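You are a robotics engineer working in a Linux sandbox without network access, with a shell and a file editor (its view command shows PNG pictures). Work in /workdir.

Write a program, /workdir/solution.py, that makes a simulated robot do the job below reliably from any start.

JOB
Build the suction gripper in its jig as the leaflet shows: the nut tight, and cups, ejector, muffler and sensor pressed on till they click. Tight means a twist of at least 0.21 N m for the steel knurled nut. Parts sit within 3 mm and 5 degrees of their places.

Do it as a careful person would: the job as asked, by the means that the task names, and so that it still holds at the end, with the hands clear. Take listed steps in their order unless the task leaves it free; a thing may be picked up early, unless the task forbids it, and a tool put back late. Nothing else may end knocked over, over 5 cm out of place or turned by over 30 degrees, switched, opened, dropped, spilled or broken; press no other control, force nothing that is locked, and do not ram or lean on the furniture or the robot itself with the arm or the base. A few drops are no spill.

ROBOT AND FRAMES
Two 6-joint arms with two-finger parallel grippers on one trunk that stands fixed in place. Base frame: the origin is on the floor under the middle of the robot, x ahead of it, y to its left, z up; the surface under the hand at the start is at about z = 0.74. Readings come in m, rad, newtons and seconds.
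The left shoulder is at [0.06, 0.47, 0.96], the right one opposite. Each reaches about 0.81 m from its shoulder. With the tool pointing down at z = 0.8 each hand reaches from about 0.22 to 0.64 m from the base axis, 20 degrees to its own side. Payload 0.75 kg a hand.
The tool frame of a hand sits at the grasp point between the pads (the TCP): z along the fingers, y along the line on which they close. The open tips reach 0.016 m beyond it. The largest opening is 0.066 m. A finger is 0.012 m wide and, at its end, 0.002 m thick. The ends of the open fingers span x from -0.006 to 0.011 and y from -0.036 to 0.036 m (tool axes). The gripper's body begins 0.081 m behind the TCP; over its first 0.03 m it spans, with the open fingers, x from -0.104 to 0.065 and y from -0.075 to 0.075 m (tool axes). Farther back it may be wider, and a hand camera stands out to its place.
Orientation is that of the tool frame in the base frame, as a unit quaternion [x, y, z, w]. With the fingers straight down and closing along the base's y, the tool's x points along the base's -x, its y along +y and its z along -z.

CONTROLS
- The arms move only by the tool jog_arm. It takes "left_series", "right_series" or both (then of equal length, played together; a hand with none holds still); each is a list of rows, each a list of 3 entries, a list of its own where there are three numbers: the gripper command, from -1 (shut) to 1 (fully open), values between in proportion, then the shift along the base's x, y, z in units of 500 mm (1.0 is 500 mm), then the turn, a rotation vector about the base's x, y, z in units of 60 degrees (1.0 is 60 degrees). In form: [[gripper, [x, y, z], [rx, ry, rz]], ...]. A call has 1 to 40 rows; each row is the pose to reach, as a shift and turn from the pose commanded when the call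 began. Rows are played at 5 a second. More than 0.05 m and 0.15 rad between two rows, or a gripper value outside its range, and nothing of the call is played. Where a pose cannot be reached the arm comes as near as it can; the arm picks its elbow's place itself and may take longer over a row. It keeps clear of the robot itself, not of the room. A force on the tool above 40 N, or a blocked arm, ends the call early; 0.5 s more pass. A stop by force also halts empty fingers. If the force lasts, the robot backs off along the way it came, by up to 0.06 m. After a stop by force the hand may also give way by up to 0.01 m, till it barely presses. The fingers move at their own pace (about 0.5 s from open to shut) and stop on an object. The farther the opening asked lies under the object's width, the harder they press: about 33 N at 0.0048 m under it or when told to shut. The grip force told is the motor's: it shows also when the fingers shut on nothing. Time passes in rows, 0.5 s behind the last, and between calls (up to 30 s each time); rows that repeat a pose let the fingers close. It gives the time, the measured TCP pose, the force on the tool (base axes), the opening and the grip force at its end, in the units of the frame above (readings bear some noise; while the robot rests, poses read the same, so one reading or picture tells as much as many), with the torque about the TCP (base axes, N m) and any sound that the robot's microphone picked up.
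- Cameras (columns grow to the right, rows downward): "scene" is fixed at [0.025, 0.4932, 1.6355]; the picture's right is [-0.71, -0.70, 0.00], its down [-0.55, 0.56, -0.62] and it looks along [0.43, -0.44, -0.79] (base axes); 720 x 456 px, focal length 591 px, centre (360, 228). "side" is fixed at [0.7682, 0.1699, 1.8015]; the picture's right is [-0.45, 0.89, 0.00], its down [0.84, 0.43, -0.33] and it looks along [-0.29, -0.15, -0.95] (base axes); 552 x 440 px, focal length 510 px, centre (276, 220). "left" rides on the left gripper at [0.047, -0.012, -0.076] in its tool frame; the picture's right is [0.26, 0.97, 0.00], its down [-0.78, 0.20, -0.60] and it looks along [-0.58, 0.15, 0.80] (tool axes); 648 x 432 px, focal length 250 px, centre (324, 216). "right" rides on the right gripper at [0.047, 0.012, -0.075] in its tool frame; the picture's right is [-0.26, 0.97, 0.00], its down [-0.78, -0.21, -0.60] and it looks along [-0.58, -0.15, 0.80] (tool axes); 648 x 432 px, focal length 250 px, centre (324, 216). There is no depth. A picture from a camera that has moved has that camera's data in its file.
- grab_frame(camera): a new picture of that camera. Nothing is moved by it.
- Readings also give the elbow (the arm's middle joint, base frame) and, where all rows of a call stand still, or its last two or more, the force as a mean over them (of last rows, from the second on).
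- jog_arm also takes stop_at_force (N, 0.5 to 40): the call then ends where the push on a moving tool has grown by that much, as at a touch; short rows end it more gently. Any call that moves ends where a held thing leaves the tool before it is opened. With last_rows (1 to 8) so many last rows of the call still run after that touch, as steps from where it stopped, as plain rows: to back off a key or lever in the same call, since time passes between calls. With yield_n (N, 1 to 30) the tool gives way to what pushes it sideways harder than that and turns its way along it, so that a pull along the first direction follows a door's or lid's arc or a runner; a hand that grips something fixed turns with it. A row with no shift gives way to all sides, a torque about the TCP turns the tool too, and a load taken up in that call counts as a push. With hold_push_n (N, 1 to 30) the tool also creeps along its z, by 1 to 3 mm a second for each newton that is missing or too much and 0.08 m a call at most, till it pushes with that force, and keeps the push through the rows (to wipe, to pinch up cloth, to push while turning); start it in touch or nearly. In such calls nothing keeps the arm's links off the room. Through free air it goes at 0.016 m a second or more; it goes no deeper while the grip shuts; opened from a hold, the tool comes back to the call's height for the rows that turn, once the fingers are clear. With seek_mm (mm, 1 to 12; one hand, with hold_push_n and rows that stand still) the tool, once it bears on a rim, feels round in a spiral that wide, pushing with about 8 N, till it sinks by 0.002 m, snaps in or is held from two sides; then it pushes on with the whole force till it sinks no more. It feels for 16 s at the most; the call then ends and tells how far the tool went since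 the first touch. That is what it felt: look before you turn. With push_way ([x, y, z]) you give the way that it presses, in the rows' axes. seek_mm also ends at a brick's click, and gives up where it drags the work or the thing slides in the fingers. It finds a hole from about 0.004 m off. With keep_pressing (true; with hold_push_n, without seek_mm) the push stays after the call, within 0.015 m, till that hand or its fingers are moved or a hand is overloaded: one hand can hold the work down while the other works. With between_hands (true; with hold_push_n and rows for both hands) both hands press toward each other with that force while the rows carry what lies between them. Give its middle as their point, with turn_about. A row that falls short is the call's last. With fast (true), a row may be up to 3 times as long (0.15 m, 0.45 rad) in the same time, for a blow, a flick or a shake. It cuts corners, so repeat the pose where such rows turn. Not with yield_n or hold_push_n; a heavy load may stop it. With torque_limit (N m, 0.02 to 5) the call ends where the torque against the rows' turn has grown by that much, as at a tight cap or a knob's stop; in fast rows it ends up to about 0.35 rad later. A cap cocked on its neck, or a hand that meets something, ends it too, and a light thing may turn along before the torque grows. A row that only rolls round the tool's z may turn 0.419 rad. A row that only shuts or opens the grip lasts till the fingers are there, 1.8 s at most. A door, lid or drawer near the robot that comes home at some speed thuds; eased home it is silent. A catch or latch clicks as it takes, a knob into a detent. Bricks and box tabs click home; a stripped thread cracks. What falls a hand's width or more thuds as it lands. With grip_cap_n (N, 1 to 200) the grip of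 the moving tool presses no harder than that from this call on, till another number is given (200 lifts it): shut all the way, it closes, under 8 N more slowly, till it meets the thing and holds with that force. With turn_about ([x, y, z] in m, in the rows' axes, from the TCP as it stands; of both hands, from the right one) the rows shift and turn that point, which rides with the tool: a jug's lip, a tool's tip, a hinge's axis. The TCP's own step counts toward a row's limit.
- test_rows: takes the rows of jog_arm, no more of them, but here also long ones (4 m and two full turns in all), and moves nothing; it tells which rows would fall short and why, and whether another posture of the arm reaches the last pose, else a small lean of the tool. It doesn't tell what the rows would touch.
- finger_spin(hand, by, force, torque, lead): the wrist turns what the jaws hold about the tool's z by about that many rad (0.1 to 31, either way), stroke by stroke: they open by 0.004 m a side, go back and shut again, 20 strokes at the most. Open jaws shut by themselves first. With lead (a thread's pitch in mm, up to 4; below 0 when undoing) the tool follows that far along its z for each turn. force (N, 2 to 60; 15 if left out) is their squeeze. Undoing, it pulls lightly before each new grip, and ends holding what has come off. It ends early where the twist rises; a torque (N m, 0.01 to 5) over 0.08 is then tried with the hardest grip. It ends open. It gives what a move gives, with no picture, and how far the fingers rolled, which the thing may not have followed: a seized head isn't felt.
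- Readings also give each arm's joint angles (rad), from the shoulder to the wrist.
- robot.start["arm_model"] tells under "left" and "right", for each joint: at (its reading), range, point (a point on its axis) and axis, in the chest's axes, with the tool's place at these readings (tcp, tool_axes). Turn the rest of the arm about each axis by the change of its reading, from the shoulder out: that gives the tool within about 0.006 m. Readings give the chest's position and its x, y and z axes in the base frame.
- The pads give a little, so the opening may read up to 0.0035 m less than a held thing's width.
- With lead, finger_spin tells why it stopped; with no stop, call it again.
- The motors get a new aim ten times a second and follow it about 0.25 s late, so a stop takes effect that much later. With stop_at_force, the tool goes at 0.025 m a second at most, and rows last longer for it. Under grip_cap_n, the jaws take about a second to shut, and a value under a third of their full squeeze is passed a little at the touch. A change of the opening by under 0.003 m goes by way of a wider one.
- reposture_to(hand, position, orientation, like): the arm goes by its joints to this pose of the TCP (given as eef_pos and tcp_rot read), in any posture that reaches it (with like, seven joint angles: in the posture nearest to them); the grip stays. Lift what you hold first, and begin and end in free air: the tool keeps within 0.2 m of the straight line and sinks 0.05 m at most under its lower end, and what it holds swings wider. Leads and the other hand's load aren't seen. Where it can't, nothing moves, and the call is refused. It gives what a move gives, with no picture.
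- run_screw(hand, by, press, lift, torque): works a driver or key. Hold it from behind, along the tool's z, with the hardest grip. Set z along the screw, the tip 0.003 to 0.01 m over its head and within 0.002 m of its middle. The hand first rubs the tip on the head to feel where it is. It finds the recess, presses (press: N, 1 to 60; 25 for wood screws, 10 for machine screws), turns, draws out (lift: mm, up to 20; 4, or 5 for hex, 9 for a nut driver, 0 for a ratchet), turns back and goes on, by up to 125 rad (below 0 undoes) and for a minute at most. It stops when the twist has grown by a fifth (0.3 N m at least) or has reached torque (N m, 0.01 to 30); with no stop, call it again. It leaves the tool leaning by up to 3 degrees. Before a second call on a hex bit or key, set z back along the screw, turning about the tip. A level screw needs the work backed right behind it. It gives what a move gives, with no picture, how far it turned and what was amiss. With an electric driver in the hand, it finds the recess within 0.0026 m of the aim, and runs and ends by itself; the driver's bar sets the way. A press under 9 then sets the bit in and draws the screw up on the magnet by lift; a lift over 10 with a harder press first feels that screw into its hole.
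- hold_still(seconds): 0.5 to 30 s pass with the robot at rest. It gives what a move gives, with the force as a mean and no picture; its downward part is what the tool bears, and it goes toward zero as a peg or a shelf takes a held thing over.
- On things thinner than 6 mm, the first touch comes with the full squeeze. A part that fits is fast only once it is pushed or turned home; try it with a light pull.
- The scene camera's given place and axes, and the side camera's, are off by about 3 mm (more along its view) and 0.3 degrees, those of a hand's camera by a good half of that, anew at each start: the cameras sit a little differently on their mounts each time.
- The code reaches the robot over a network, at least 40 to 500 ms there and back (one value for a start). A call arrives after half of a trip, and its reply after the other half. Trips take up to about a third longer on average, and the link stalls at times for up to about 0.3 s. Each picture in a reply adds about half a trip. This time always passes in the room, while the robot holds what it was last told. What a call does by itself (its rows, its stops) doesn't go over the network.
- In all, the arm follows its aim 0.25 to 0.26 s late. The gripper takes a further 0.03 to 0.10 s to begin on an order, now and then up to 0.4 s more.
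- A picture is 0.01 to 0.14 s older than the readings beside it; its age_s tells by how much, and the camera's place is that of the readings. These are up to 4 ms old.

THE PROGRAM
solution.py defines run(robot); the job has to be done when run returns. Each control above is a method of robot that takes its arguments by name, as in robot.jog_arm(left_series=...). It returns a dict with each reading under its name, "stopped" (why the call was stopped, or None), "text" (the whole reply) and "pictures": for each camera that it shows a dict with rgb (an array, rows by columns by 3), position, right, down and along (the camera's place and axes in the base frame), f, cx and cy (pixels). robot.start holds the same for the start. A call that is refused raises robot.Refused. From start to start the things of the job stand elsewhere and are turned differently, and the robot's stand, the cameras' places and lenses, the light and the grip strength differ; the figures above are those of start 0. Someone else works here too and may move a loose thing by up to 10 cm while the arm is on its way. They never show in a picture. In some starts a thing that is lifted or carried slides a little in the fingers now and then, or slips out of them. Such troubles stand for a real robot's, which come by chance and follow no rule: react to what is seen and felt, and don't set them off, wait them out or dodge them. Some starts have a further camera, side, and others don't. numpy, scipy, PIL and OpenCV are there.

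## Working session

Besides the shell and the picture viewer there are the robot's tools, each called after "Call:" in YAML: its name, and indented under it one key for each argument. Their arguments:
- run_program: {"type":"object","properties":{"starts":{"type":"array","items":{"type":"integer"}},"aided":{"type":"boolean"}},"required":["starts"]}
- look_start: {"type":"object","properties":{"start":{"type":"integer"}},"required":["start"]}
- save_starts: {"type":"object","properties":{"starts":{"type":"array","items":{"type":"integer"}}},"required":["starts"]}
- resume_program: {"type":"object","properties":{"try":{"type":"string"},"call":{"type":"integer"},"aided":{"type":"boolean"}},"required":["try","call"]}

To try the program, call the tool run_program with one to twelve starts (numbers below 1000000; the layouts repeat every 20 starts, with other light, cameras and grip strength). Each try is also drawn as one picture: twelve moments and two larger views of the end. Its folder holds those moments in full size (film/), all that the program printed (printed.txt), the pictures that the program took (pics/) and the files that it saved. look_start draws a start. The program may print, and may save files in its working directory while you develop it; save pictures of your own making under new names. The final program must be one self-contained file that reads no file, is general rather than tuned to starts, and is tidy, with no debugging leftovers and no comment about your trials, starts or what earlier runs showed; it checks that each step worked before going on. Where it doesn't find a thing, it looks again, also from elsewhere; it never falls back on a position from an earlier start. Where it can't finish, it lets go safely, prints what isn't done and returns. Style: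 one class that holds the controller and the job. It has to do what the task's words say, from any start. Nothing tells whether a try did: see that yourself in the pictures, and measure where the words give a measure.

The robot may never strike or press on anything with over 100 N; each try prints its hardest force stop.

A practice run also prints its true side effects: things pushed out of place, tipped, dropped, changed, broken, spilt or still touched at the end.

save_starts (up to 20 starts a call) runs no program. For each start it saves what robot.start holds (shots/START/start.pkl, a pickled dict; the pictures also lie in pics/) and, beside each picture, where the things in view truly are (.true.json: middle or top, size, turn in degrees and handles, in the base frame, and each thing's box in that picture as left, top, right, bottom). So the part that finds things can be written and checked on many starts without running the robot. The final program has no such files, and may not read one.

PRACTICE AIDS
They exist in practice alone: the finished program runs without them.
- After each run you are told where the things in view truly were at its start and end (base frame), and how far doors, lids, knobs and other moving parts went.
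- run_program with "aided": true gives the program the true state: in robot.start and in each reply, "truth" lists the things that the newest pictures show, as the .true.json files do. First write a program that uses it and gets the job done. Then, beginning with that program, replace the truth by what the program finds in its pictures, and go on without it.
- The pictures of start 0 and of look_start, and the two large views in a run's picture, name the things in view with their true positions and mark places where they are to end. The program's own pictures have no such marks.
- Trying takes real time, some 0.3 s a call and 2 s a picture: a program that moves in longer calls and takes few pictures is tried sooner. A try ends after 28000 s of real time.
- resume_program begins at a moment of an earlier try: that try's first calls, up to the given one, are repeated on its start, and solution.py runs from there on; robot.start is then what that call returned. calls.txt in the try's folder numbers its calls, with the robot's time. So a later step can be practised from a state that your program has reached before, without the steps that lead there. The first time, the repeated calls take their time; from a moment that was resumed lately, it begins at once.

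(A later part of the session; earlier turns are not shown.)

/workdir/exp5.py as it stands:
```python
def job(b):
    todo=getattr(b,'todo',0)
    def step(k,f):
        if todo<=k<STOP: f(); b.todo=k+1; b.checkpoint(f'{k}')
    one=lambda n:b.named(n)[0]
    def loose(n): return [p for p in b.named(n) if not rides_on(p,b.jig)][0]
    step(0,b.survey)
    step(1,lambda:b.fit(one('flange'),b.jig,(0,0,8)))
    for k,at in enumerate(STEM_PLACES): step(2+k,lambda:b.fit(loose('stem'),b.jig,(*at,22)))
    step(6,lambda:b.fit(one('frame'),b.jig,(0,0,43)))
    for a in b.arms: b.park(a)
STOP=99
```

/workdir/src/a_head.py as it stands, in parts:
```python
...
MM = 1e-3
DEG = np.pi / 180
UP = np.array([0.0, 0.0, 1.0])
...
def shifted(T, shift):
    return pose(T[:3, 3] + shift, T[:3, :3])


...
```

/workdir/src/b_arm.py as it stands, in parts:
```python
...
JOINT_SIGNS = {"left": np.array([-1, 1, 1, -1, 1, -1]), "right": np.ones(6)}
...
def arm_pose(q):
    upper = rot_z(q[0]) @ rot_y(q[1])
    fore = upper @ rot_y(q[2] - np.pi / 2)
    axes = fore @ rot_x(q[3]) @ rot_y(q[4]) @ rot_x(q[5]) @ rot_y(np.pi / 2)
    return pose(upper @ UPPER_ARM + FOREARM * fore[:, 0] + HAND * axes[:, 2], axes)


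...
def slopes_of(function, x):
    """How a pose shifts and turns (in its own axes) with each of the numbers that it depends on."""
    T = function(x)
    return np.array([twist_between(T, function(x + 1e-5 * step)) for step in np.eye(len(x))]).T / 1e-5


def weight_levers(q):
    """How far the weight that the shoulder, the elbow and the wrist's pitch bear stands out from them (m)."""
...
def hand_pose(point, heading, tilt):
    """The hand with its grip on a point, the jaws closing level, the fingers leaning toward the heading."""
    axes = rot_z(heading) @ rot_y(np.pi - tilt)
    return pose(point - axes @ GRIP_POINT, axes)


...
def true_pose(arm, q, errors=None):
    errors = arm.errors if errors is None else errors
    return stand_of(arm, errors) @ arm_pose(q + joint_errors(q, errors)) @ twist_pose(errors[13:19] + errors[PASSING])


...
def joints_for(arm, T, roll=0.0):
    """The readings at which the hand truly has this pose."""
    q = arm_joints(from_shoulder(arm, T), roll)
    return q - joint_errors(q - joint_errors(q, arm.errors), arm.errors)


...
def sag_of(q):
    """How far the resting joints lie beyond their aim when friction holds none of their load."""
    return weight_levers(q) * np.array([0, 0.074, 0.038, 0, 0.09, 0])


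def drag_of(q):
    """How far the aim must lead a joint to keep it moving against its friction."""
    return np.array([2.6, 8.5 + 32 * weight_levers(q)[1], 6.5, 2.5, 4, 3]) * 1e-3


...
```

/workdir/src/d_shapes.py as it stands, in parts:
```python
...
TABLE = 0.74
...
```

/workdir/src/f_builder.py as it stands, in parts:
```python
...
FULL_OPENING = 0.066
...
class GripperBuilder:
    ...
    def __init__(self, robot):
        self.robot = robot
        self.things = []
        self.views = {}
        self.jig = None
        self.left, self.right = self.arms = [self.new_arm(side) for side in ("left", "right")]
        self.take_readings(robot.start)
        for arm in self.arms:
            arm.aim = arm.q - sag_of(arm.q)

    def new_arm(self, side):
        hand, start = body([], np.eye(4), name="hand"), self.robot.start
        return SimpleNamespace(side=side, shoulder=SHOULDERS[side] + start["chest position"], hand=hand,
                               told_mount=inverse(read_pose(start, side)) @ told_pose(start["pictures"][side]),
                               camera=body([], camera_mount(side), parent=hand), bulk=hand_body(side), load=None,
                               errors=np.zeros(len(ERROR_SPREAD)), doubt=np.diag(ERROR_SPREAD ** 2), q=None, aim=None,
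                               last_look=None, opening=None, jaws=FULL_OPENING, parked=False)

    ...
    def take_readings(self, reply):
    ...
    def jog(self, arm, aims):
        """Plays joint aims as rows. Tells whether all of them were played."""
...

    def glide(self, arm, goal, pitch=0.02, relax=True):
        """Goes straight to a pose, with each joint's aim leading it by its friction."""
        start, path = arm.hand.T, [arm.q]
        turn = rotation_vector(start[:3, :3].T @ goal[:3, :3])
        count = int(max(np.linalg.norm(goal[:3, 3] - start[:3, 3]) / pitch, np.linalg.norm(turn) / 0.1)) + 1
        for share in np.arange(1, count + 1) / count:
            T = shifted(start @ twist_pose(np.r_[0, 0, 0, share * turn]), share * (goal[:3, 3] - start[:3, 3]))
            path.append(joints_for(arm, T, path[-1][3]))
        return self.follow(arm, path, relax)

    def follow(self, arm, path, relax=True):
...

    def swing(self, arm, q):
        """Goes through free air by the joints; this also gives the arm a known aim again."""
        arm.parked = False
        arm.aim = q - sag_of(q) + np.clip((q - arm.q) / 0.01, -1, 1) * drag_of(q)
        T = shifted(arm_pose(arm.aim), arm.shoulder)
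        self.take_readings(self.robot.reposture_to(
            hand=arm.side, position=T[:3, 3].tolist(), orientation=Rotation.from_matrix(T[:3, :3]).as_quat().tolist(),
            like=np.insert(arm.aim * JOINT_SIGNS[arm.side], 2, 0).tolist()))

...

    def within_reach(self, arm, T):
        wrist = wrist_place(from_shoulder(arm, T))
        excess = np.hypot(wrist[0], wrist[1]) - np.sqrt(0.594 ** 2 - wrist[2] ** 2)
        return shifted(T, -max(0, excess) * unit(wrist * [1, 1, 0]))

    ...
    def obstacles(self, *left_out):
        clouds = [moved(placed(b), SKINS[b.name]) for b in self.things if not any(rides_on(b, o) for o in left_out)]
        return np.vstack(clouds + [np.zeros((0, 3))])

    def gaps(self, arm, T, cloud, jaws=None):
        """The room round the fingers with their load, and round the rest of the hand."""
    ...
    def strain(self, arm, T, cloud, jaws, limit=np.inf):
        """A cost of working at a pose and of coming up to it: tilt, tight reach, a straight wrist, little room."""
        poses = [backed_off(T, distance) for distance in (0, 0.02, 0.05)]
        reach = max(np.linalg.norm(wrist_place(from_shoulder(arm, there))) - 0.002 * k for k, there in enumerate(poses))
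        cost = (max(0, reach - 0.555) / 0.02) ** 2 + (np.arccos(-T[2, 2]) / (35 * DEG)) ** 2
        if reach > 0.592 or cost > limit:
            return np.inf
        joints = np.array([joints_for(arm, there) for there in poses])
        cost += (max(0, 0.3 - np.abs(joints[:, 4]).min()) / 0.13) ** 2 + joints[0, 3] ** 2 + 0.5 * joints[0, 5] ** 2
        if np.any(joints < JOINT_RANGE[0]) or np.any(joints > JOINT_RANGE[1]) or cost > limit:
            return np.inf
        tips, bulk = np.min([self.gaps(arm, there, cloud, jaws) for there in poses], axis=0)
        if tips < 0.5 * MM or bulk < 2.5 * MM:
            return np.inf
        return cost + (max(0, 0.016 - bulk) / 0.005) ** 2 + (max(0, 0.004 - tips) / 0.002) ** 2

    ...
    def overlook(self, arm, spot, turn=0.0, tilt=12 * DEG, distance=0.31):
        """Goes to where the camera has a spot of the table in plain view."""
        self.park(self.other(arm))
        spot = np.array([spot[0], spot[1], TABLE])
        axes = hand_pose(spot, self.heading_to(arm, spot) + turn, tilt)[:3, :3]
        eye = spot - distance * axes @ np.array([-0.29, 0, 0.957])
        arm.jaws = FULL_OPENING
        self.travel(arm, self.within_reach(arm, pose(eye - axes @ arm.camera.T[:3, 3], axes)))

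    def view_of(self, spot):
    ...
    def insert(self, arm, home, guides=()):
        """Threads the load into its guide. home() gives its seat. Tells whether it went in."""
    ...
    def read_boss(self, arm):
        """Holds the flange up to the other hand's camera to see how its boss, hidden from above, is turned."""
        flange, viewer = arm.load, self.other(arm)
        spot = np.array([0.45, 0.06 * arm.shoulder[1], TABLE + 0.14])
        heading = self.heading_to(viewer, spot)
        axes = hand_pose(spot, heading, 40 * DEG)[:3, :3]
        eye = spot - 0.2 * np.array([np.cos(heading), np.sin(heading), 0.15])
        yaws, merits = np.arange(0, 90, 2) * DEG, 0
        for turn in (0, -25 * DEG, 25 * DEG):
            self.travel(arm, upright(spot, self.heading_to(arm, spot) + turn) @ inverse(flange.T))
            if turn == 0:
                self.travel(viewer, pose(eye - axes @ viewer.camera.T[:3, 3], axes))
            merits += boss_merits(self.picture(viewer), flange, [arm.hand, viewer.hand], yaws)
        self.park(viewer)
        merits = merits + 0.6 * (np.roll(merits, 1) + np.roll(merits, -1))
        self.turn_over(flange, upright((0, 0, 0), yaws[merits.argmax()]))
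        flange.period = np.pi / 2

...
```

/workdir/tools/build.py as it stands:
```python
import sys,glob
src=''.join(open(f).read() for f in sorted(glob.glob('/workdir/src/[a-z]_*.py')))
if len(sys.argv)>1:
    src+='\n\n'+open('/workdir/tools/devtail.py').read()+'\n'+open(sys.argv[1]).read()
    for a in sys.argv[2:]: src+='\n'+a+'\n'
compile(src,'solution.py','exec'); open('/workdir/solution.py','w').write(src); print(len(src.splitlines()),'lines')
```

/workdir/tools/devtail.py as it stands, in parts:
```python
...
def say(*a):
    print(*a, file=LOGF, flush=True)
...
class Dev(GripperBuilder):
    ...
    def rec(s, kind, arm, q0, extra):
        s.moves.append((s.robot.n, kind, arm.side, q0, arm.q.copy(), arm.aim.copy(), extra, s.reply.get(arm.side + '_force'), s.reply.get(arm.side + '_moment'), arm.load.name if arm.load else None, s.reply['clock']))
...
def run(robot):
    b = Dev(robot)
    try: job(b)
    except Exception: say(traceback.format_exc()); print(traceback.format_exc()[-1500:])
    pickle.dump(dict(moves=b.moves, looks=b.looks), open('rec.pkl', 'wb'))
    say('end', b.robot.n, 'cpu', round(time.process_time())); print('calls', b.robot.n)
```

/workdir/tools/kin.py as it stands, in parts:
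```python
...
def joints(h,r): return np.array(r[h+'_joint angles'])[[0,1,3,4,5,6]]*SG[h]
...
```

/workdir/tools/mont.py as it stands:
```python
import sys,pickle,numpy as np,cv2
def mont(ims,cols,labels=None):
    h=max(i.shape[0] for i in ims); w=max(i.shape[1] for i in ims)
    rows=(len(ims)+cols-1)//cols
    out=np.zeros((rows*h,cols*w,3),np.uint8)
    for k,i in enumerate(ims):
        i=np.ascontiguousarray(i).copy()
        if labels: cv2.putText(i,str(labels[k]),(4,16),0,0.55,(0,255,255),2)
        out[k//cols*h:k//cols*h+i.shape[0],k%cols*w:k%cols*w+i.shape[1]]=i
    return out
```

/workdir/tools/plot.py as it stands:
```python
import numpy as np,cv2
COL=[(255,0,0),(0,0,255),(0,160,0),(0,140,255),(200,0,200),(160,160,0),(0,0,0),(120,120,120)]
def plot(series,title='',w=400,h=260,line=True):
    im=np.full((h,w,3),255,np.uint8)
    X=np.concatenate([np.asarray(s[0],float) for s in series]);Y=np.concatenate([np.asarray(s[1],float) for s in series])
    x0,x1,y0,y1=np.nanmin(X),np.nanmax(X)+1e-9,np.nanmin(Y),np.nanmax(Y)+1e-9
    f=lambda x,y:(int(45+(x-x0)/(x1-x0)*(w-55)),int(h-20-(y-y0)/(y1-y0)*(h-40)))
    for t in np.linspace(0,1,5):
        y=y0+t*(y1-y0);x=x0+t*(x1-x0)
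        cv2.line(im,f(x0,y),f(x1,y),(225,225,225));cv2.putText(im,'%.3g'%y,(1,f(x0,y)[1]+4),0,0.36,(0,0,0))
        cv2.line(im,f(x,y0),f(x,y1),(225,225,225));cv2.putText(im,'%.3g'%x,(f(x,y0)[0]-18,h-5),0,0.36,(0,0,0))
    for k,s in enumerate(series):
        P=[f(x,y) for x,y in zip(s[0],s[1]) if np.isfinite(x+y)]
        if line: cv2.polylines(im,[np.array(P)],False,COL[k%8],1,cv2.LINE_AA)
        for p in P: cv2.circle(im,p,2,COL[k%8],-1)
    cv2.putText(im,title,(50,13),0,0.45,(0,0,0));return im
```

Call:
run_program:
  starts: [0,12]
  aided: true

```text
start 0: the program ran to its end; ended at 66 s after 48 calls; force stops 0; side effects: tool flange is still touched; picture: runs/015_start0/film.png
truly, at the start (base frame, m): round tool flange middle [0.415, -0.173, 0.767], turned -69.0 degrees; orange gripper frame middle [0.606, -0.197, 0.761], turned -93.0 degrees; steel cup stem middle [0.594, 0.439, 0.779], turned -90.0 degrees; red spring sleeve middle [0.534, 0.439, 0.758], turned -90.0 degrees; steel cup stem middle [0.595, 0.384, 0.779], turned -90.0 degrees; red spring sleeve middle [0.535, 0.384, 0.758], turned -90.0 degrees; steel cup stem middle [0.595, 0.329, 0.779], turned -90.0 degrees; red spring sleeve middle [0.535, 0.329, 0.758], turned -90.0 degrees; steel cup stem middle [0.596, 0.274, 0.779], turned -90.0 degrees; red spring sleeve middle [0.536, 0.274, 0.758], turned -90.0 degrees; blue suction cup middle [0.474, 0.438, 0.764], turned -90.0 degrees; blue suction cup middle [0.475, 0.383, 0.764], turned -90.0 degrees; blue suction cup middle [0.475, 0.328, 0.764], turned -90.0 degrees; blue suction cup middle [0.476, 0.273, 0.764], turned -90.0 degrees; steel knurled nut middle [0.403, -0.247, 0.747], turned -90.0 degrees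; black vacuum ejector middle [0.464, -0.295, 0.752], turned -112.0 degrees
truly, at the end (base frame, m): round tool flange middle [0.414, -0.175, 0.786], turned -69.0 degrees; orange gripper frame middle [0.606, -0.197, 0.761], turned -93.0 degrees; steel cup stem middle [0.594, 0.439, 0.779], turned -90.0 degrees; red spring sleeve middle [0.534, 0.439, 0.758], turned -90.0 degrees; steel cup stem middle [0.595, 0.384, 0.779], turned -90.0 degrees; red spring sleeve middle [0.535, 0.384, 0.758], turned -90.0 degrees; steel cup stem middle [0.595, 0.329, 0.779], turned -90.0 degrees; red spring sleeve middle [0.535, 0.329, 0.758], turned -90.0 degrees; steel cup stem middle [0.596, 0.274, 0.779], turned -90.0 degrees; red spring sleeve middle [0.536, 0.274, 0.758], turned -90.0 degrees; blue suction cup middle [0.474, 0.438, 0.764], turned -90.0 degrees; blue suction cup middle [0.475, 0.383, 0.764], turned -90.0 degrees; blue suction cup middle [0.475, 0.328, 0.764], turned -90.0 degrees; blue suction cup middle [0.476, 0.273, 0.764], turned -90.0 degrees; steel knurled nut middle [0.403, -0.247, 0.747], turned -90.0 degrees; black vacuum ejector middle [0.464, -0.295, 0.752], turned -112.0 degrees
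))
    ~~~~~~~~~~~~~~~~~^^^^^
  File "solution.py", line 1400, in read_boss
    self.travel(arm, upright(spot, self.heading_to(arm, spot) + turn) @ inverse(flange.T))
    ~~~~~~~~~~~^^^^^^^^^^^^^^^^^^^^^^^^^^^^^^^^^^^^^^^^^^^^^^^^^^^^^^^^^^^^^^^^^^^^^^^^^^^
  File "solution.py", line 1023, in travel
    self.swing(arm, path[-1])
    ~~~~~~~~~~^^^^^^^^^^^^^^^
  File "solution.py", line 1497, in swing
    q0 = arm.q; super().swing(arm, q); s.rec('swing', arm, q0, q); say(s.robot.n, 'swing', arm.side, 'tcp', arm.hand.T[:3, 3] * 1e3, 'q', q, 'err', (arm.q - q) * 1e3, 't', s.reply['clock'])
                ~~~~~~~~~~~~~^^^^^^^^
  File "solution.py", line 1008, in swing
    self.take_readings(self.robot.reposture_to(
                       ~~~~~~~~~~~~~~~~~~~~~~~^
        hand=arm.side, position=T[:3, 3].tolist(), orientation=Rotation.from_matrix(T[:3, :3]).as_quat().tolist(),
        ^^^^^^^^^^^^^^^^^^^^^^^^^^^^^^^^^^^^^^^^^^^^^^^^^^^^^^^^^^^^^^^^^^^^^^^^^^^^^^^^^^^^^^^^^^^^^^^^^^^^^^^^^^
        like=np.insert(arm.aim * JOINT_SIGNS[arm.side], 2, 0).tolist()))
        ^^^^^^^^^^^^^^^^^^^^^^^^^^^^^^^^^^^^^^^^^^^^^^^^^^^^^^^^^^^^^^^
  File "solution.py", line 1472, in call
    try: r = getattr(s.r, name)(**kw)
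             ~~~~~~~~~~~~~~~~~~^^^^^^
           ~~~~~~~~~~~~^^
Refused: it found no way there; nothing moved

calls 48

start 12: the program ran to its end; ended at 81 s after 53 calls; force stops 0; side effects: tool flange is still touched; picture: runs/015_start12/film.png
truly, at the start (base frame, m): round tool flange middle [0.482, -0.16, 0.767], turned -104.0 degrees; orange gripper frame middle [0.594, -0.211, 0.761], turned -90.0 degrees; steel cup stem middle [0.615, 0.451, 0.779], turned -80.0 degrees; red spring sleeve middle [0.556, 0.441, 0.758], turned -80.0 degrees; steel cup stem middle [0.624, 0.397, 0.779], turned -80.0 degrees; red spring sleeve middle [0.565, 0.387, 0.758], turned -80.0 degrees; steel cup stem middle [0.634, 0.343, 0.779], turned -80.0 degrees; red spring sleeve middle [0.575, 0.333, 0.758], turned -80.0 degrees; steel cup stem middle [0.643, 0.289, 0.779], turned -80.0 degrees; red spring sleeve middle [0.584, 0.278, 0.758], turned -80.0 degrees; blue suction cup middle [0.497, 0.431, 0.764], turned -80.0 degrees; blue suction cup middle [0.506, 0.376, 0.764], turned -80.0 degrees; blue suction cup middle [0.516, 0.322, 0.764], turned -80.0 degrees; blue suction cup middle [0.525, 0.268, 0.764], turned -80.0 degrees; steel knurled nut middle [0.402, -0.146, 0.747], turned -114.0 degrees; black vacuum ejector middle [0.459, -0.229, 0.752], turned -87.0 degrees
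truly, at the end (base frame, m): round tool flange middle [0.45, -0.032, 0.905], turned -111.0 degrees; orange gripper frame middle [0.594, -0.211, 0.761], turned -90.0 degrees; steel cup stem middle [0.615, 0.451, 0.779], turned -80.0 degrees; red spring sleeve middle [0.556, 0.441, 0.758], turned -80.0 degrees; steel cup stem middle [0.624, 0.397, 0.779], turned -80.0 degrees; red spring sleeve middle [0.565, 0.387, 0.758], turned -80.0 degrees; steel cup stem middle [0.634, 0.343, 0.779], turned -80.0 degrees; red spring sleeve middle [0.575, 0.333, 0.758], turned -80.0 degrees; steel cup stem middle [0.643, 0.289, 0.779], turned -80.0 degrees; red spring sleeve middle [0.584, 0.278, 0.758], turned -80.0 degrees; blue suction cup middle [0.497, 0.431, 0.764], turned -80.0 degrees; blue suction cup middle [0.506, 0.376, 0.764], turned -80.0 degrees; blue suction cup middle [0.516, 0.322, 0.764], turned -80.0 degrees; blue suction cup middle [0.525, 0.268, 0.764], turned -80.0 degrees; steel knurled nut middle [0.402, -0.146, 0.747], turned -114.0 degrees; black vacuum ejector middle [0.459, -0.229, 0.752], turned -87.0 degrees
))
    ~~~~~~~~~~~~~~~~~^^^^^
  File "solution.py", line 1400, in read_boss
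    self.travel(arm, upright(spot, self.heading_to(arm, spot) + turn) @ inverse(flange.T))
    ~~~~~~~~~~~^^^^^^^^^^^^^^^^^^^^^^^^^^^^^^^^^^^^^^^^^^^^^^^^^^^^^^^^^^^^^^^^^^^^^^^^^^^
  File "solution.py", line 1023, in travel
    self.swing(arm, path[-1])
    ~~~~~~~~~~^^^^^^^^^^^^^^^
  File "solution.py", line 1497, in swing
    q0 = arm.q; super().swing(arm, q); s.rec('swing', arm, q0, q); say(s.robot.n, 'swing', arm.side, 'tcp', arm.hand.T[:3, 3] * 1e3, 'q', q, 'err', (arm.q - q) * 1e3, 't', s.reply['clock'])
                ~~~~~~~~~~~~~^^^^^^^^
  File "solution.py", line 1008, in swing
    self.take_readings(self.robot.reposture_to(
                       ~~~~~~~~~~~~~~~~~~~~~~~^
        hand=arm.side, position=T[:3, 3].tolist(), orientation=Rotation.from_matrix(T[:3, :3]).as_quat().tolist(),
        ^^^^^^^^^^^^^^^^^^^^^^^^^^^^^^^^^^^^^^^^^^^^^^^^^^^^^^^^^^^^^^^^^^^^^^^^^^^^^^^^^^^^^^^^^^^^^^^^^^^^^^^^^^
        like=np.insert(arm.aim * JOINT_SIGNS[arm.side], 2, 0).tolist()))
        ^^^^^^^^^^^^^^^^^^^^^^^^^^^^^^^^^^^^^^^^^^^^^^^^^^^^^^^^^^^^^^^
  File "solution.py", line 1472, in call
    try: r = getattr(s.r, name)(**kw)
             ~~~~~~~~~~~~~~~~~~^^^^^^
           ~~~~~~~~~~~~^^
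Refused: it found no way there; nothing moved

calls 53
```

```bash
cd /workdir && for s in 0 12; do grep -E "route|checkpoint|boss|#|Error|NOT SEEN" runs/015_start$s/log.txt | cut -c1-230 | head -60; done; sed -n '/=== checkpoint 5/,$p' runs/015_start0/log.txt | cut -c1-200 | head -70
```

```text
=== checkpoint 0 36 clock 50.7 cpu 16
route right flange 3.7 final tilt [46. 46.] heading [45.   44.91] to [539.74  33.37 748.  ] cpu 0.3
    if todo<=k<STOP: f(); b.todo=k+1; b.checkpoint(f'{k}')
    self.read_boss(arm)
  File "solution.py", line 1537, in read_boss
    super().read_boss(arm); say('boss yaw in jig', (yaw_of(placed(arm.load)) - yaw_of(s.jig.T)) / DEG % 90, s.true_of(arm.load))
  File "solution.py", line 1400, in read_boss
=== checkpoint 0 36 clock 55.6 cpu 16
route right flange 4.5 final tilt [46.01 46.  ] heading [30.   40.68] to [539.08  25.   748.  ] cpu 0.3
    if todo<=k<STOP: f(); b.todo=k+1; b.checkpoint(f'{k}')
    self.read_boss(arm)
  File "solution.py", line 1537, in read_boss
    super().read_boss(arm); say('boss yaw in jig', (yaw_of(placed(arm.load)) - yaw_of(s.jig.T)) / DEG % 90, s.true_of(arm.load))
  File "solution.py", line 1400, in read_boss
```

```bash
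cd /workdir && cat > /tmp/k.py <<'E'
import sys,pickle; sys.path.insert(0,'/workdir/tools')
from dev import *
np.set_printoptions(linewidth=200, suppress=True, precision=2)
for run in ('013_start0','014_start12','010_start1'):
  mv=pickle.load(open(f'/workdir/runs/{run}/rec.pkl','rb'))['moves']
  TA=[];D=[];L=[]
  for n,kind,sd,q0,q,aim,extra,F,M,load,clock in mv:
    if load: continue
    T=arm_pose(q); J=np.kron(np.eye(2),T[:3,:3])@slopes_of(arm_pose,q)
    TA.append(J.T@np.r_[F,M]); D.append(q-aim); L.append(weight_levers(q))
  TA,D,L=map(np.array,(TA,D,L)); print(run,len(D))
  for j in range(6):
    A=np.c_[TA[:,j],L[:,j]] if j in (1,2,4) else TA[:,j:j+1]
    c=np.linalg.lstsq(A,D[:,j],rcond=None)[0]
    print(j,'K %.0f'%(1/c[0]),c[1:]*1e3,'resid mrad %.1f'%(np.std(A@c-D[:,j])*1e3),'of %.1f'%(D[:,j].std()*1e3),'tau sd %.2f'%TA[:,j].std())
E
python3 /tmp/k.py
```

```text
013_start0 63
0 K 931 [] resid mrad 2.2 of 2.3 tau sd 0.69
1 K 1044 [74.22] resid mrad 13.0 of 12.1 tau sd 1.57
2 K 575 [38.89] resid mrad 4.1 of 6.8 tau sd 3.12
3 K 203 [] resid mrad 5.8 of 5.9 tau sd 0.23
4 K -12733 [31.39] resid mrad 4.4 of 4.5 tau sd 2.02
5 K -84 [] resid mrad 5.2 of 5.2 tau sd 0.03
014_start12 33
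0 K 593 [] resid mrad 2.7 of 2.9 tau sd 0.55
1 K 863 [59.15] resid mrad 16.2 of 14.0 tau sd 1.57
2 K 485 [32.88] resid mrad 3.4 of 8.0 tau sd 3.47
3 K -281 [] resid mrad 3.0 of 3.1 tau sd 0.15
4 K -1535 [144.43] resid mrad 4.7 of 5.4 tau sd 2.31
5 K -154 [] resid mrad 4.6 of 4.6 tau sd 0.04
010_start1 164
0 K 493 [] resid mrad 2.9 of 3.2 tau sd 0.62
1 K 228 [64.66] resid mrad 16.9 of 18.5 tau sd 1.92
2 K 545 [32.24] resid mrad 4.8 of 8.1 tau sd 3.46
3 K 131 [] resid mrad 5.6 of 5.8 tau sd 0.20
4 K 9438 [95.79] resid mrad 5.4 of 5.6 tau sd 2.25
5 K 162 [] resid mrad 6.4 of 6.5 tau sd 0.06
```

```bash
cd /workdir && python3 - <<'E'
p='src/f_builder.py'; s=open(p).read()
a=s.index('    def swing(self'); b=s.index('    def within_reach(')
s=s[:a]+'''    def regain_aim(self, arm, q):
        """Goes through free air to joint angles by the robot's own means, which gives the arm a known aim again."""
        aim = q - sag_of(q) + np.clip((q - arm.q) / 0.01, -1, 1) * drag_of(q)
        T = shifted(arm_pose(aim), arm.shoulder)
        try:
            self.take_readings(self.robot.reposture_to(
                hand=arm.side, position=T[:3, 3].tolist(), like=np.insert(aim * JOINT_SIGNS[arm.side], 2, 0).tolist(),
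                orientation=Rotation.from_matrix(T[:3, :3]).as_quat().tolist()))
        except self.robot.Refused:
            return
        arm.aim, arm.sure = aim, not self.reply["stopped"]

    def travel(self, arm, goal):
        """Goes to a pose, as high as it takes to pass over everything."""
        cloud = self.obstacles(arm.load)
        start = arm.hand.T
        for level in min(start[2, 3], goal[2, 3]) + np.arange(0, 0.25, 0.015):
            ends = [self.within_reach(arm, shifted(T, max(0, level - T[2, 3]) * UP)) for T in (start, goal)]
            path = np.linspace(joints_for(arm, ends[0], arm.q[3]), joints_for(arm, ends[1]), 14)
            if all(min(self.gaps(arm, true_pose(arm, q), cloud)) > 0.02 for q in path):
                break
        if level > start[2, 3] + 2 * MM:
            self.glide(arm, ends[0], relax=False)
        if not arm.sure:
            self.regain_aim(arm, arm.q)
        count = int(max(np.abs(path[-1] - path[0]) / [0.05, 0.06, 0.08, 0.12, 0.12, 0.12])) + 2
        self.follow(arm, list(np.linspace(arm.q, path[-1], count)))
        if level > goal[2, 3] + 2 * MM:
            self.glide(arm, goal)

'''+s[b:]
s=s.replace("                arm.aim = arm.q - sag_of(arm.q)\n                return False","                arm.aim, arm.sure = arm.q - sag_of(arm.q), False\n                return False")
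s=s.replace("jaws=FULL_OPENING, parked=False)","jaws=FULL_OPENING, parked=False, sure=False)")
s=s.replace("cost = (max(0, reach - 0.555) / 0.02) ** 2 +","cost = (max(0, reach - 0.565) / 0.018) ** 2 +")
s=s.replace("JOINT_RANGE[1]) or cost > limit","JOINT_RANGE[1]) or joints[:, 4].min() < 0.1 or cost > limit")
s=s.replace("(max(0, 0.3 - np.abs(joints[:, 4]).min()) / 0.13) ** 2","(max(0, 0.35 - joints[:, 4].min()) / 0.15) ** 2")
s=s.replace('''        spot = np.array([0.45, 0.06 * arm.shoulder[1], TABLE + 0.14])''','''        spot = np.array([0.47, 0.08 * arm.shoulder[1], TABLE + 0.16])''')
s=s.replace("hand_pose(spot, heading, 40 * DEG)[:3, :3]","hand_pose(spot, heading, 34 * DEG)[:3, :3]")
s=s.replace("np.sin(heading), 0.15])","np.sin(heading), 0.12])")
s=s.replace("for turn in (0, -25 * DEG, 25 * DEG):","for turn in np.array([0, 20, 40]) * DEG * -np.sign(arm.shoulder[1]):")
s=s.replace("        arm.jaws = FULL_OPENING\n        self.jog(arm, [arm.aim])\n","        arm.jaws = FULL_OPENING\n")
open(p,'w').write(s)
p='tools/devtail.py'; s=open(p).read()
a=s.index('    def swing(s'); b=s.index('    def glide(')
s=s[:a]+'''    def travel(s, arm, goal):
        super().travel(arm, goal); say(s.robot.n, 'travel', arm.side, 'tcp', arm.hand.T[:3, 3] * 1e3, 'q', arm.q, 'miss', (arm.hand.T[:3, 3] - goal[:3, 3]) * 1e3, 't', s.reply['clock'])
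'''+s[b:]
s=s.replace("print(traceback.format_exc()[-1500:])","print(traceback.format_exc()[-200:])")
open(p,'w').write(s)
E
python3 tools/build.py exp5.py
```

```text
1562 lines
```

Call:
run_program:
  starts: [0,12]
  aided: true

```text
start 0: the program ran to its end; ended at 234 s after 112 calls; force stops 0; side effects: none; picture: runs/016_start0/film.png
truly, at the start (base frame, m): round tool flange middle [0.415, -0.173, 0.767], turned -69.0 degrees; orange gripper frame middle [0.606, -0.197, 0.761], turned -93.0 degrees; steel cup stem middle [0.594, 0.439, 0.779], turned -90.0 degrees; red spring sleeve middle [0.534, 0.439, 0.758], turned -90.0 degrees; steel cup stem middle [0.595, 0.384, 0.779], turned -90.0 degrees; red spring sleeve middle [0.535, 0.384, 0.758], turned -90.0 degrees; steel cup stem middle [0.595, 0.329, 0.779], turned -90.0 degrees; red spring sleeve middle [0.535, 0.329, 0.758], turned -90.0 degrees; steel cup stem middle [0.596, 0.274, 0.779], turned -90.0 degrees; red spring sleeve middle [0.536, 0.274, 0.758], turned -90.0 degrees; blue suction cup middle [0.474, 0.438, 0.764], turned -90.0 degrees; blue suction cup middle [0.475, 0.383, 0.764], turned -90.0 degrees; blue suction cup middle [0.475, 0.328, 0.764], turned -90.0 degrees; blue suction cup middle [0.476, 0.273, 0.764], turned -90.0 degrees; steel knurled nut middle [0.403, -0.247, 0.747], turned -90.0 degrees; black vacuum ejector middle [0.464, -0.295, 0.752], turned -112.0 degrees
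truly, at the end (base frame, m): round tool flange middle [0.535, 0.03, 0.777], turned 0.0 degrees; orange gripper frame middle [0.606, -0.197, 0.761], turned -93.0 degrees; steel cup stem middle [0.594, 0.439, 0.779], turned -90.0 degrees; red spring sleeve middle [0.534, 0.439, 0.758], turned -90.0 degrees; steel cup stem middle [0.595, 0.384, 0.779], turned -90.0 degrees; red spring sleeve middle [0.535, 0.384, 0.758], turned -90.0 degrees; steel cup stem middle [0.595, 0.329, 0.779], turned -90.0 degrees; red spring sleeve middle [0.535, 0.329, 0.758], turned -90.0 degrees; steel cup stem middle [0.366, -0.004, 0.771], turned -135.0 degrees; red spring sleeve middle [0.535, 0.274, 0.758], turned -90.0 degrees; blue suction cup middle [0.474, 0.438, 0.764], turned -90.0 degrees; blue suction cup middle [0.475, 0.383, 0.764], turned -90.0 degrees; blue suction cup middle [0.475, 0.328, 0.764], turned -90.0 degrees; blue suction cup middle [0.475, 0.273, 0.764], turned -90.0 degrees; steel knurled nut middle [0.403, -0.247, 0.747], turned -90.0 degrees; black vacuum ejector middle [0.464, -0.295, 0.752], turned -112.0 degrees
self.fetch(part, placed(base) @ local)
                ~~~~~~~~~~^^^^^^^^^^^^^^^^^^^^^^^^^^^^
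  File "solution.py", line 1430, in fetch
    raise RuntimeError("pick failed")
RuntimeError: pick failed

calls 112

start 12: the program ran to its end; ended at 499 s after 244 calls; force stops 0; side effects: none; picture: runs/016_start12/film.png
truly, at the start (base frame, m): round tool flange middle [0.482, -0.16, 0.767], turned -104.0 degrees; orange gripper frame middle [0.594, -0.211, 0.761], turned -90.0 degrees; steel cup stem middle [0.615, 0.451, 0.779], turned -80.0 degrees; red spring sleeve middle [0.556, 0.441, 0.758], turned -80.0 degrees; steel cup stem middle [0.624, 0.397, 0.779], turned -80.0 degrees; red spring sleeve middle [0.565, 0.387, 0.758], turned -80.0 degrees; steel cup stem middle [0.634, 0.343, 0.779], turned -80.0 degrees; red spring sleeve middle [0.575, 0.333, 0.758], turned -80.0 degrees; steel cup stem middle [0.643, 0.289, 0.779], turned -80.0 degrees; red spring sleeve middle [0.584, 0.278, 0.758], turned -80.0 degrees; blue suction cup middle [0.497, 0.431, 0.764], turned -80.0 degrees; blue suction cup middle [0.506, 0.376, 0.764], turned -80.0 degrees; blue suction cup middle [0.516, 0.322, 0.764], turned -80.0 degrees; blue suction cup middle [0.525, 0.268, 0.764], turned -80.0 degrees; steel knurled nut middle [0.402, -0.146, 0.747], turned -114.0 degrees; black vacuum ejector middle [0.459, -0.229, 0.752], turned -87.0 degrees
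truly, at the end (base frame, m): round tool flange middle [0.535, 0.03, 0.777], turned -90.0 degrees; orange gripper frame middle [0.535, 0.036, 0.81], turned -90.0 degrees; steel cup stem middle [0.487, 0.123, 0.793], turned -104.0 degrees; red spring sleeve middle [0.556, 0.441, 0.758], turned -80.0 degrees; steel cup stem middle [0.583, 0.123, 0.794], turned -105.0 degrees; red spring sleeve middle [0.566, 0.386, 0.758], turned -80.0 degrees; steel cup stem middle [0.504, -0.057, 0.793], turned -122.0 degrees; red spring sleeve middle [0.575, 0.332, 0.758], turned -80.0 degrees; steel cup stem middle [0.566, -0.057, 0.793], turned -121.0 degrees; red spring sleeve middle [0.585, 0.278, 0.758], turned -80.0 degrees; blue suction cup middle [0.497, 0.43, 0.764], turned -80.0 degrees; blue suction cup middle [0.507, 0.376, 0.764], turned -80.0 degrees; blue suction cup middle [0.516, 0.322, 0.764], turned -80.0 degrees; blue suction cup middle [0.526, 0.268, 0.764], turned -80.0 degrees; steel knurled nut middle [0.402, -0.146, 0.747], turned -114.0 degrees; black vacuum ejector middle [0.459, -0.229, 0.752], turned -87.0 degrees
calls 244
```

```bash
cd /workdir && for s in 0 12; do grep -E "route|checkpoint|boss yaw|#|Error|NOT SEEN" runs/016_start$s/log.txt | cut -c1-230 | head -60; done; sed -n '/=== checkpoint 5/,$p' runs/016_start0/log.txt | cut -c1-200 | head -70
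```

```text
=== checkpoint 0 42 clock 94.3 cpu 17
route right flange 4.9 final tilt [33.99 34.  ] heading [-30.    45.06] to [547.96  33.51 748.  ] cpu 0.2
boss yaw in jig 48.83965174949569 true [458. -43. 927.] yaw 139.0 tilt 1 d [-12.22  -4.55  -1.05]
=== checkpoint 1 86 clock 177.8 cpu 22
route left stem 5.5 relay tilt [ 9.75 10.  ] heading [-14.44 -60.  ] to [380.  -0. 740.] cpu 0.8
route right stem 1.3 final tilt [25.94 26.  ] heading [60.27 30.06] to [579.06 -56.46 762.  ] cpu 0.4
       stem NOT SEEN [0.75 0.39] v1.0 moved [0. 0. 0. 0. 0. 0.] at [379.89  -0.81 739.98] true [366.  -4. 771.] yaw -45.0 tilt 0 d [-13.89  -3.22   0.02]
    if todo<=k<STOP: f(); b.todo=k+1; b.checkpoint(f'{k}')
    raise RuntimeError("pick failed")
RuntimeError: pick failed
=== checkpoint 0 38 clock 89.8 cpu 15
route right flange 3.9 final tilt [30. 30.] heading [15.   40.51] to [530.8   24.91 748.  ] cpu 0.2
boss yaw in jig 57.2004276681281 true [480. -38. 927.] yaw 57.0 tilt 0 d [ 9.82 -0.66  0.18]
=== checkpoint 1 71 clock 158.0 cpu 20
route left stem 5.6 relay tilt [13.81 14.  ] heading [-24.51 -60.  ] to [380.  -0. 740.] cpu 0.7
route right stem 1.3 final tilt [25.98 26.  ] heading [45.   40.51] to [554.66 -67.24 762.  ] cpu 0.4
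=== checkpoint 2 124 clock 266.3 cpu 26
route left stem 3.4 final tilt [33.74 34.  ] heading [ -9.65 -49.49] to [492.85 -62.38 762.  ] cpu 0.2
=== checkpoint 3 155 clock 327.8 cpu 29
route left stem 1.0 final tilt [17.88 18.  ] heading [ -9.45 -34.49] to [585.7  110.88 762.  ] cpu 0.2
=== checkpoint 4 181 clock 375.6 cpu 32
route left stem 0.2 final tilt [ 9.86 10.  ] heading [ -9.33 -34.49] to [489.99 118.4  762.  ] cpu 0.1
=== checkpoint 5 206 clock 420.9 cpu 35
route right frame 0.9 final tilt [14.01 14.  ] heading [-5.05 -4.49] to [530.8   24.91 783.  ] cpu 0.0
       frame NOT SEEN [0.2  0.55] v0.7 moved [0. 0. 0. 0. 0. 0.] at [530.8   24.91 783.  ] true [535.  36. 810.] yaw 0.0 tilt 11 d [ 4.2  11.09 19.5 ]
=== checkpoint 6 243 clock 493.8 cpu 40
```

```bash
cd /workdir && sed -n '/=== checkpoint 5/,$p' runs/016_start12/log.txt | cut -c1-210 | head -70; ls runs/016_start12/o_02*
```

```text
=== checkpoint 5 206 clock 420.9 cpu 35
route right frame 0.9 final tilt [14.01 14.  ] heading [-5.05 -4.49] to [530.8   24.91 783.  ] cpu 0.0
207 glide left by [ 0.  0. 30.] miss [ 0.2  -0.09  0.07] qerr [-0. -0.  1.  1. -2. -5.] F [0.0, 2.5, -7.8]
208 travel left tcp [364.16 431.42 951.47] q [-0.17 -0.18  2.15  0.01  1.18 -0.2 ] miss [ 0.16 -0.89  0.47] t 427.4
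209 travel right tcp [ 520.18 -306.02  847.27] q [ 0.36  0.56  1.5  -0.12  0.86  0.43] miss [ 0.7  -0.54  1.26] t 430.9
210 look right  hand [-0.43  0.07 -0.81  0.15 -0.11  0.03] sup 0.84
       frame ok [0.84 0.81] v0.7 moved [ 0.26  0.18 -0.01  0.06  0.05  0.09] at [ 570.43 -219.57  753.72] true [ 594. -211.  761.] yaw 0.0 tilt 0 d [23.56  8.56 -0.22]
211 glide right by [  5.69  -0.56 -54.76] miss [1.52 1.18 3.41] qerr [ 0. -5. -3.  5.  1. -2.] F [5.3, 3.2, 1.0]
212 look right  hand [-0.09  0.06 -0.29  0.07  0.09 -0.01] sup 0.79
       frame ok [0.79 0.8 ] v0.3 moved [-0.1  -0.16 -0.02  0.07 -0.03  0.03] at [ 570.32 -219.72  753.7 ] true [ 594. -211.  761.] yaw 0.0 tilt 0 d [23.68  8.72 -0.2 ]
213 nudge [1.67 1.73 3.66] -> [0.34 0.69 1.04] want [  0.   0.  14. -10. -15.   6.] got [  0.  -0.  12.  -6. -14.   6.]
214 glide right by [  2.4   -0.88 -22.39] miss [ 0.48 -0.64  2.11] qerr [-1. -4. -1. -1.  4. -1.] F [-5.3, -2.9, -0.3]
215 look right  hand [-0.06  0.02 -0.38  0.    0.12  0.  ] sup 0.87
       frame ok [0.87 0.76] v0.2 moved [ 0.33  0.06 -0.04  0.03 -0.07 -0.04] at [ 570.65 -219.68  753.67] true [ 594. -211.  761.] yaw 0.0 tilt 0 d [23.36  8.69 -0.17]
216 nudge [-0.   -0.19  2.85] -> [0.54 0.01 2.11] want [ 0.  6.  0.  0. -6.  2.] got [-0.  2. -1.  1. -2. -0.]
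217 nudge [0.54 0.01 2.11] -> [-0.08  0.16  1.01] want [0. 3. 0. 0. 0. 0.] got [ 0.  2.  1.  1. -1. -0.]
218 jaws 0.0 -> 27.7 force 31.2
219 look right  hand [ 0.08  0.03 -0.03 -0.02  0.06  0.  ] sup 0.87
       frame ok [0.87 0.72] v0.2 moved [ 0.09 -0.05  0.   -0.02 -0.05  0.02] at [ 570.74 -219.74  753.67] true [ 594. -211.  762.] yaw 0.0 tilt 0 d [23.28  8.74  0.83]
220 glide right by [ 0.  0. 25.] miss [-2.81 -0.88 -6.25] qerr [ -1.  10.   3.   2.   1. -10.] F [2.8, 0.2, -4.6]
221 glide right by [ 0.  0. 75.] miss [-3.17 -0.86 -6.16] qerr [ 2.  6.  9. -5. -1.  3.] F [0.1, -0.3, -11.4]
222 travel right tcp [483.3  -62.7  880.34] q [ 0.81  0.86  0.83 -0.17  1.29  0.82] miss [-1.87 -1.09 -1.95] t 455.9
223 look right anch hand [-0.01 -0.81  1.14 -0.33  0.12  0.13] sup 0.83
       frame ok [0.85 0.72] v0.2 moved [ 0.18 -0.04 -0.1   0.07 -0.05 -0.01] at [524.39  23.85 860.03] true [528.  29. 870.] yaw 0.0 tilt 1 d [3.54 5.18 2.47]
224 glide right by [  5.97   1.25 -31.12] miss [-0.79 -0.46 -4.32] qerr [-0.  8. -1.  2.  1. -4.] F [10.9, 12.0, -2.0]
225 look right anch hand [-0.07 -0.05  0.37 -0.03  0.02 -0.  ] sup 0.84
       frame ok [0.86 0.7 ] v0.2 moved [ 0.09 -0.01 -0.11  0.05  0.01  0.05] at [529.48  24.83 823.61] true [533.  30. 834.] yaw 0.0 tilt 1 d [3.45 5.14 2.89]
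226 nudge [-1.32 -0.08 -3.39] -> [-0.43  0.2   0.78] want [  0.  -0. -10.   0.   9.   6.] got [ -1.   0. -15.   2.  15.   1.]
227 look right anch hand [-0.06  0.06 -0.23 -0.07 -0.01 -0.01] sup 0.82
       frame ok [0.85 0.7 ] v0.2 moved [ 0.05  0.01 -0.1   0.05  0.01  0.07] at [529.81  25.77 827.75] true [533.  31. 838.] yaw 0.0 tilt 1 d [3.11 5.23 2.75]
228 nudge [-0.99  0.86  0.75] -> [-0.63 -0.52  1.39] want [ 0. -0. -0. -5.  0.  4.] got [-1.  1. -6. -2. 10. -1.]
229 nudge [-0.63 -0.52  1.39] -> [-1.89 -0.65 -2.31] want [  0.   0.   7.   0. -12.   4.] got [  0.  -2.  17.   2. -14.   2.]
230 nudge [-1.89 -0.65 -2.31] -> [-1.42 -0.39 -2.53] want [ 0. -0. -7. -4. -0.  0.] got [-0.  1.  0. -3. -4. -5.]
231 nudge [-1.42 -0.39 -2.53] -> [-0.92  0.5  -0.35] want [ 0. -0. -4.  0. -0.  7.] got [-0. -0. -6.  3.  3.  0.]
232 nudge [-0.92  0.5  -0.35] -> [-0.76  0.22 -0.63] want [ 0.  0.  0.  0.  0. 11.] got [-0. -0.  2. -0. -1.  2.]
233 nudge [-0.76  0.22 -0.63] -> [-0.75  0.07 -1.01] want [0. 0. 0. 0. 0. 8.] got [ 0.  1. -2. -1.  2.  1.]
234 look right anch hand [ 0.12 -0.08  0.22  0.02  0.03 -0.  ] sup 0.83
       frame ok [0.86 0.66] v0.2 moved [ 0.03  0.01 -0.22  0.    0.13  0.07] at [529.61  25.55 825.81] true [533.  31. 836.] yaw 0.0 tilt 1 d [3.29 5.45 2.69]
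235 nudge [-1.19  0.64 -1.19] -> [-0.11  0.4   0.65] want [ 0. -0. -2. -7. -0.  0.] got [-0. -1. -4. -4.  2. -2.]
236 look right anch hand [-0.17  0.04 -0.21 -0.02 -0.02  0.01] sup 0.82
       frame ok [0.86 0.67] v0.2 moved [-0.01  0.03 -0.2   0.02  0.09  0.11] at [530.47  25.64 827.48] true [534.  31. 837.] yaw 1.0 tilt 1 d [3.46 5.35 2.02]
237 glide right by [  0.     0.   -16.48] miss [1.6  0.71 4.61] qerr [-1. -6. -3. -1. -0. -2.] F [1.9, 2.4, 6.3]
238 glide right by [  0.     0.   -36.36] miss [ 3.29  4.13 21.83] qerr [  0. -35.  -4.   5.   5.  -3.] F [-6.1, -3.4, 18.9]
240 jaws 40.0 -> 39.3 force 0.0
241 glide right by [-6.33 -0.28 49.6 ] miss [ 0.38  0.4  -1.02] qerr [ 0.  4. -4. -0.  0.  3.] F [12.3, 12.4, 0.7]
242 look right anch hand [-0.06 -0.04  0.08  0.03  0.01 -0.01] sup 0.51
       frame NOT SEEN [0.2  0.55] v0.7 moved [0. 0. 0. 0. 0. 0.] at [530.8   24.91 783.  ] true [535.  36. 810.] yaw 0.0 tilt 11 d [ 4.2  11.09 19.5 ]
=== checkpoint 6 243 clock 493.8 cpu 40
244 travel right tcp [ 364.22 -433.77  950.8 ] q [ 0.09  0.02  1.92  0.    1.19 -0.  ] miss [ 0.22 -1.28 -0.2 ] t 498.6
end 244 cpu 40
runs/016_start12/o_0200.jpg
runs/016_start12/o_0205.jpg
runs/016_start12/o_0210.jpg
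runs/016_start12/o_0212.jpg
runs/016_start12/o_0215.jpg
runs/016_start12/o_0219.jpg
runs/016_start12/o_0223.jpg
runs/016_start12/o_0225.jpg
runs/016_start12/o_0227.jpg
runs/016_start12/o_0234.jpg
runs/016_start12/o_0236.jpg
runs/016_start12/o_0242.jpg
```

```bash
cd /workdir && python3 -c "
import cv2,numpy as np
a=[cv2.imread(f'runs/016_start12/o_0{n}.jpg') for n in (215,236,242)]
import glob
f=sorted(glob.glob('runs/016_start12/film/*'));print(f[-3:])
b=cv2.imread(f[-1]); b=cv2.resize(b,a[0].shape[1::-1])
cv2.imwrite('v/a.png',np.vstack([np.hstack(a[:2]),np.hstack([a[2],b])]))
"
```

```text
['runs/016_start12/film/09_340s.png', 'runs/016_start12/film/10_404s.png', 'runs/016_start12/film/11_499s.png']
```

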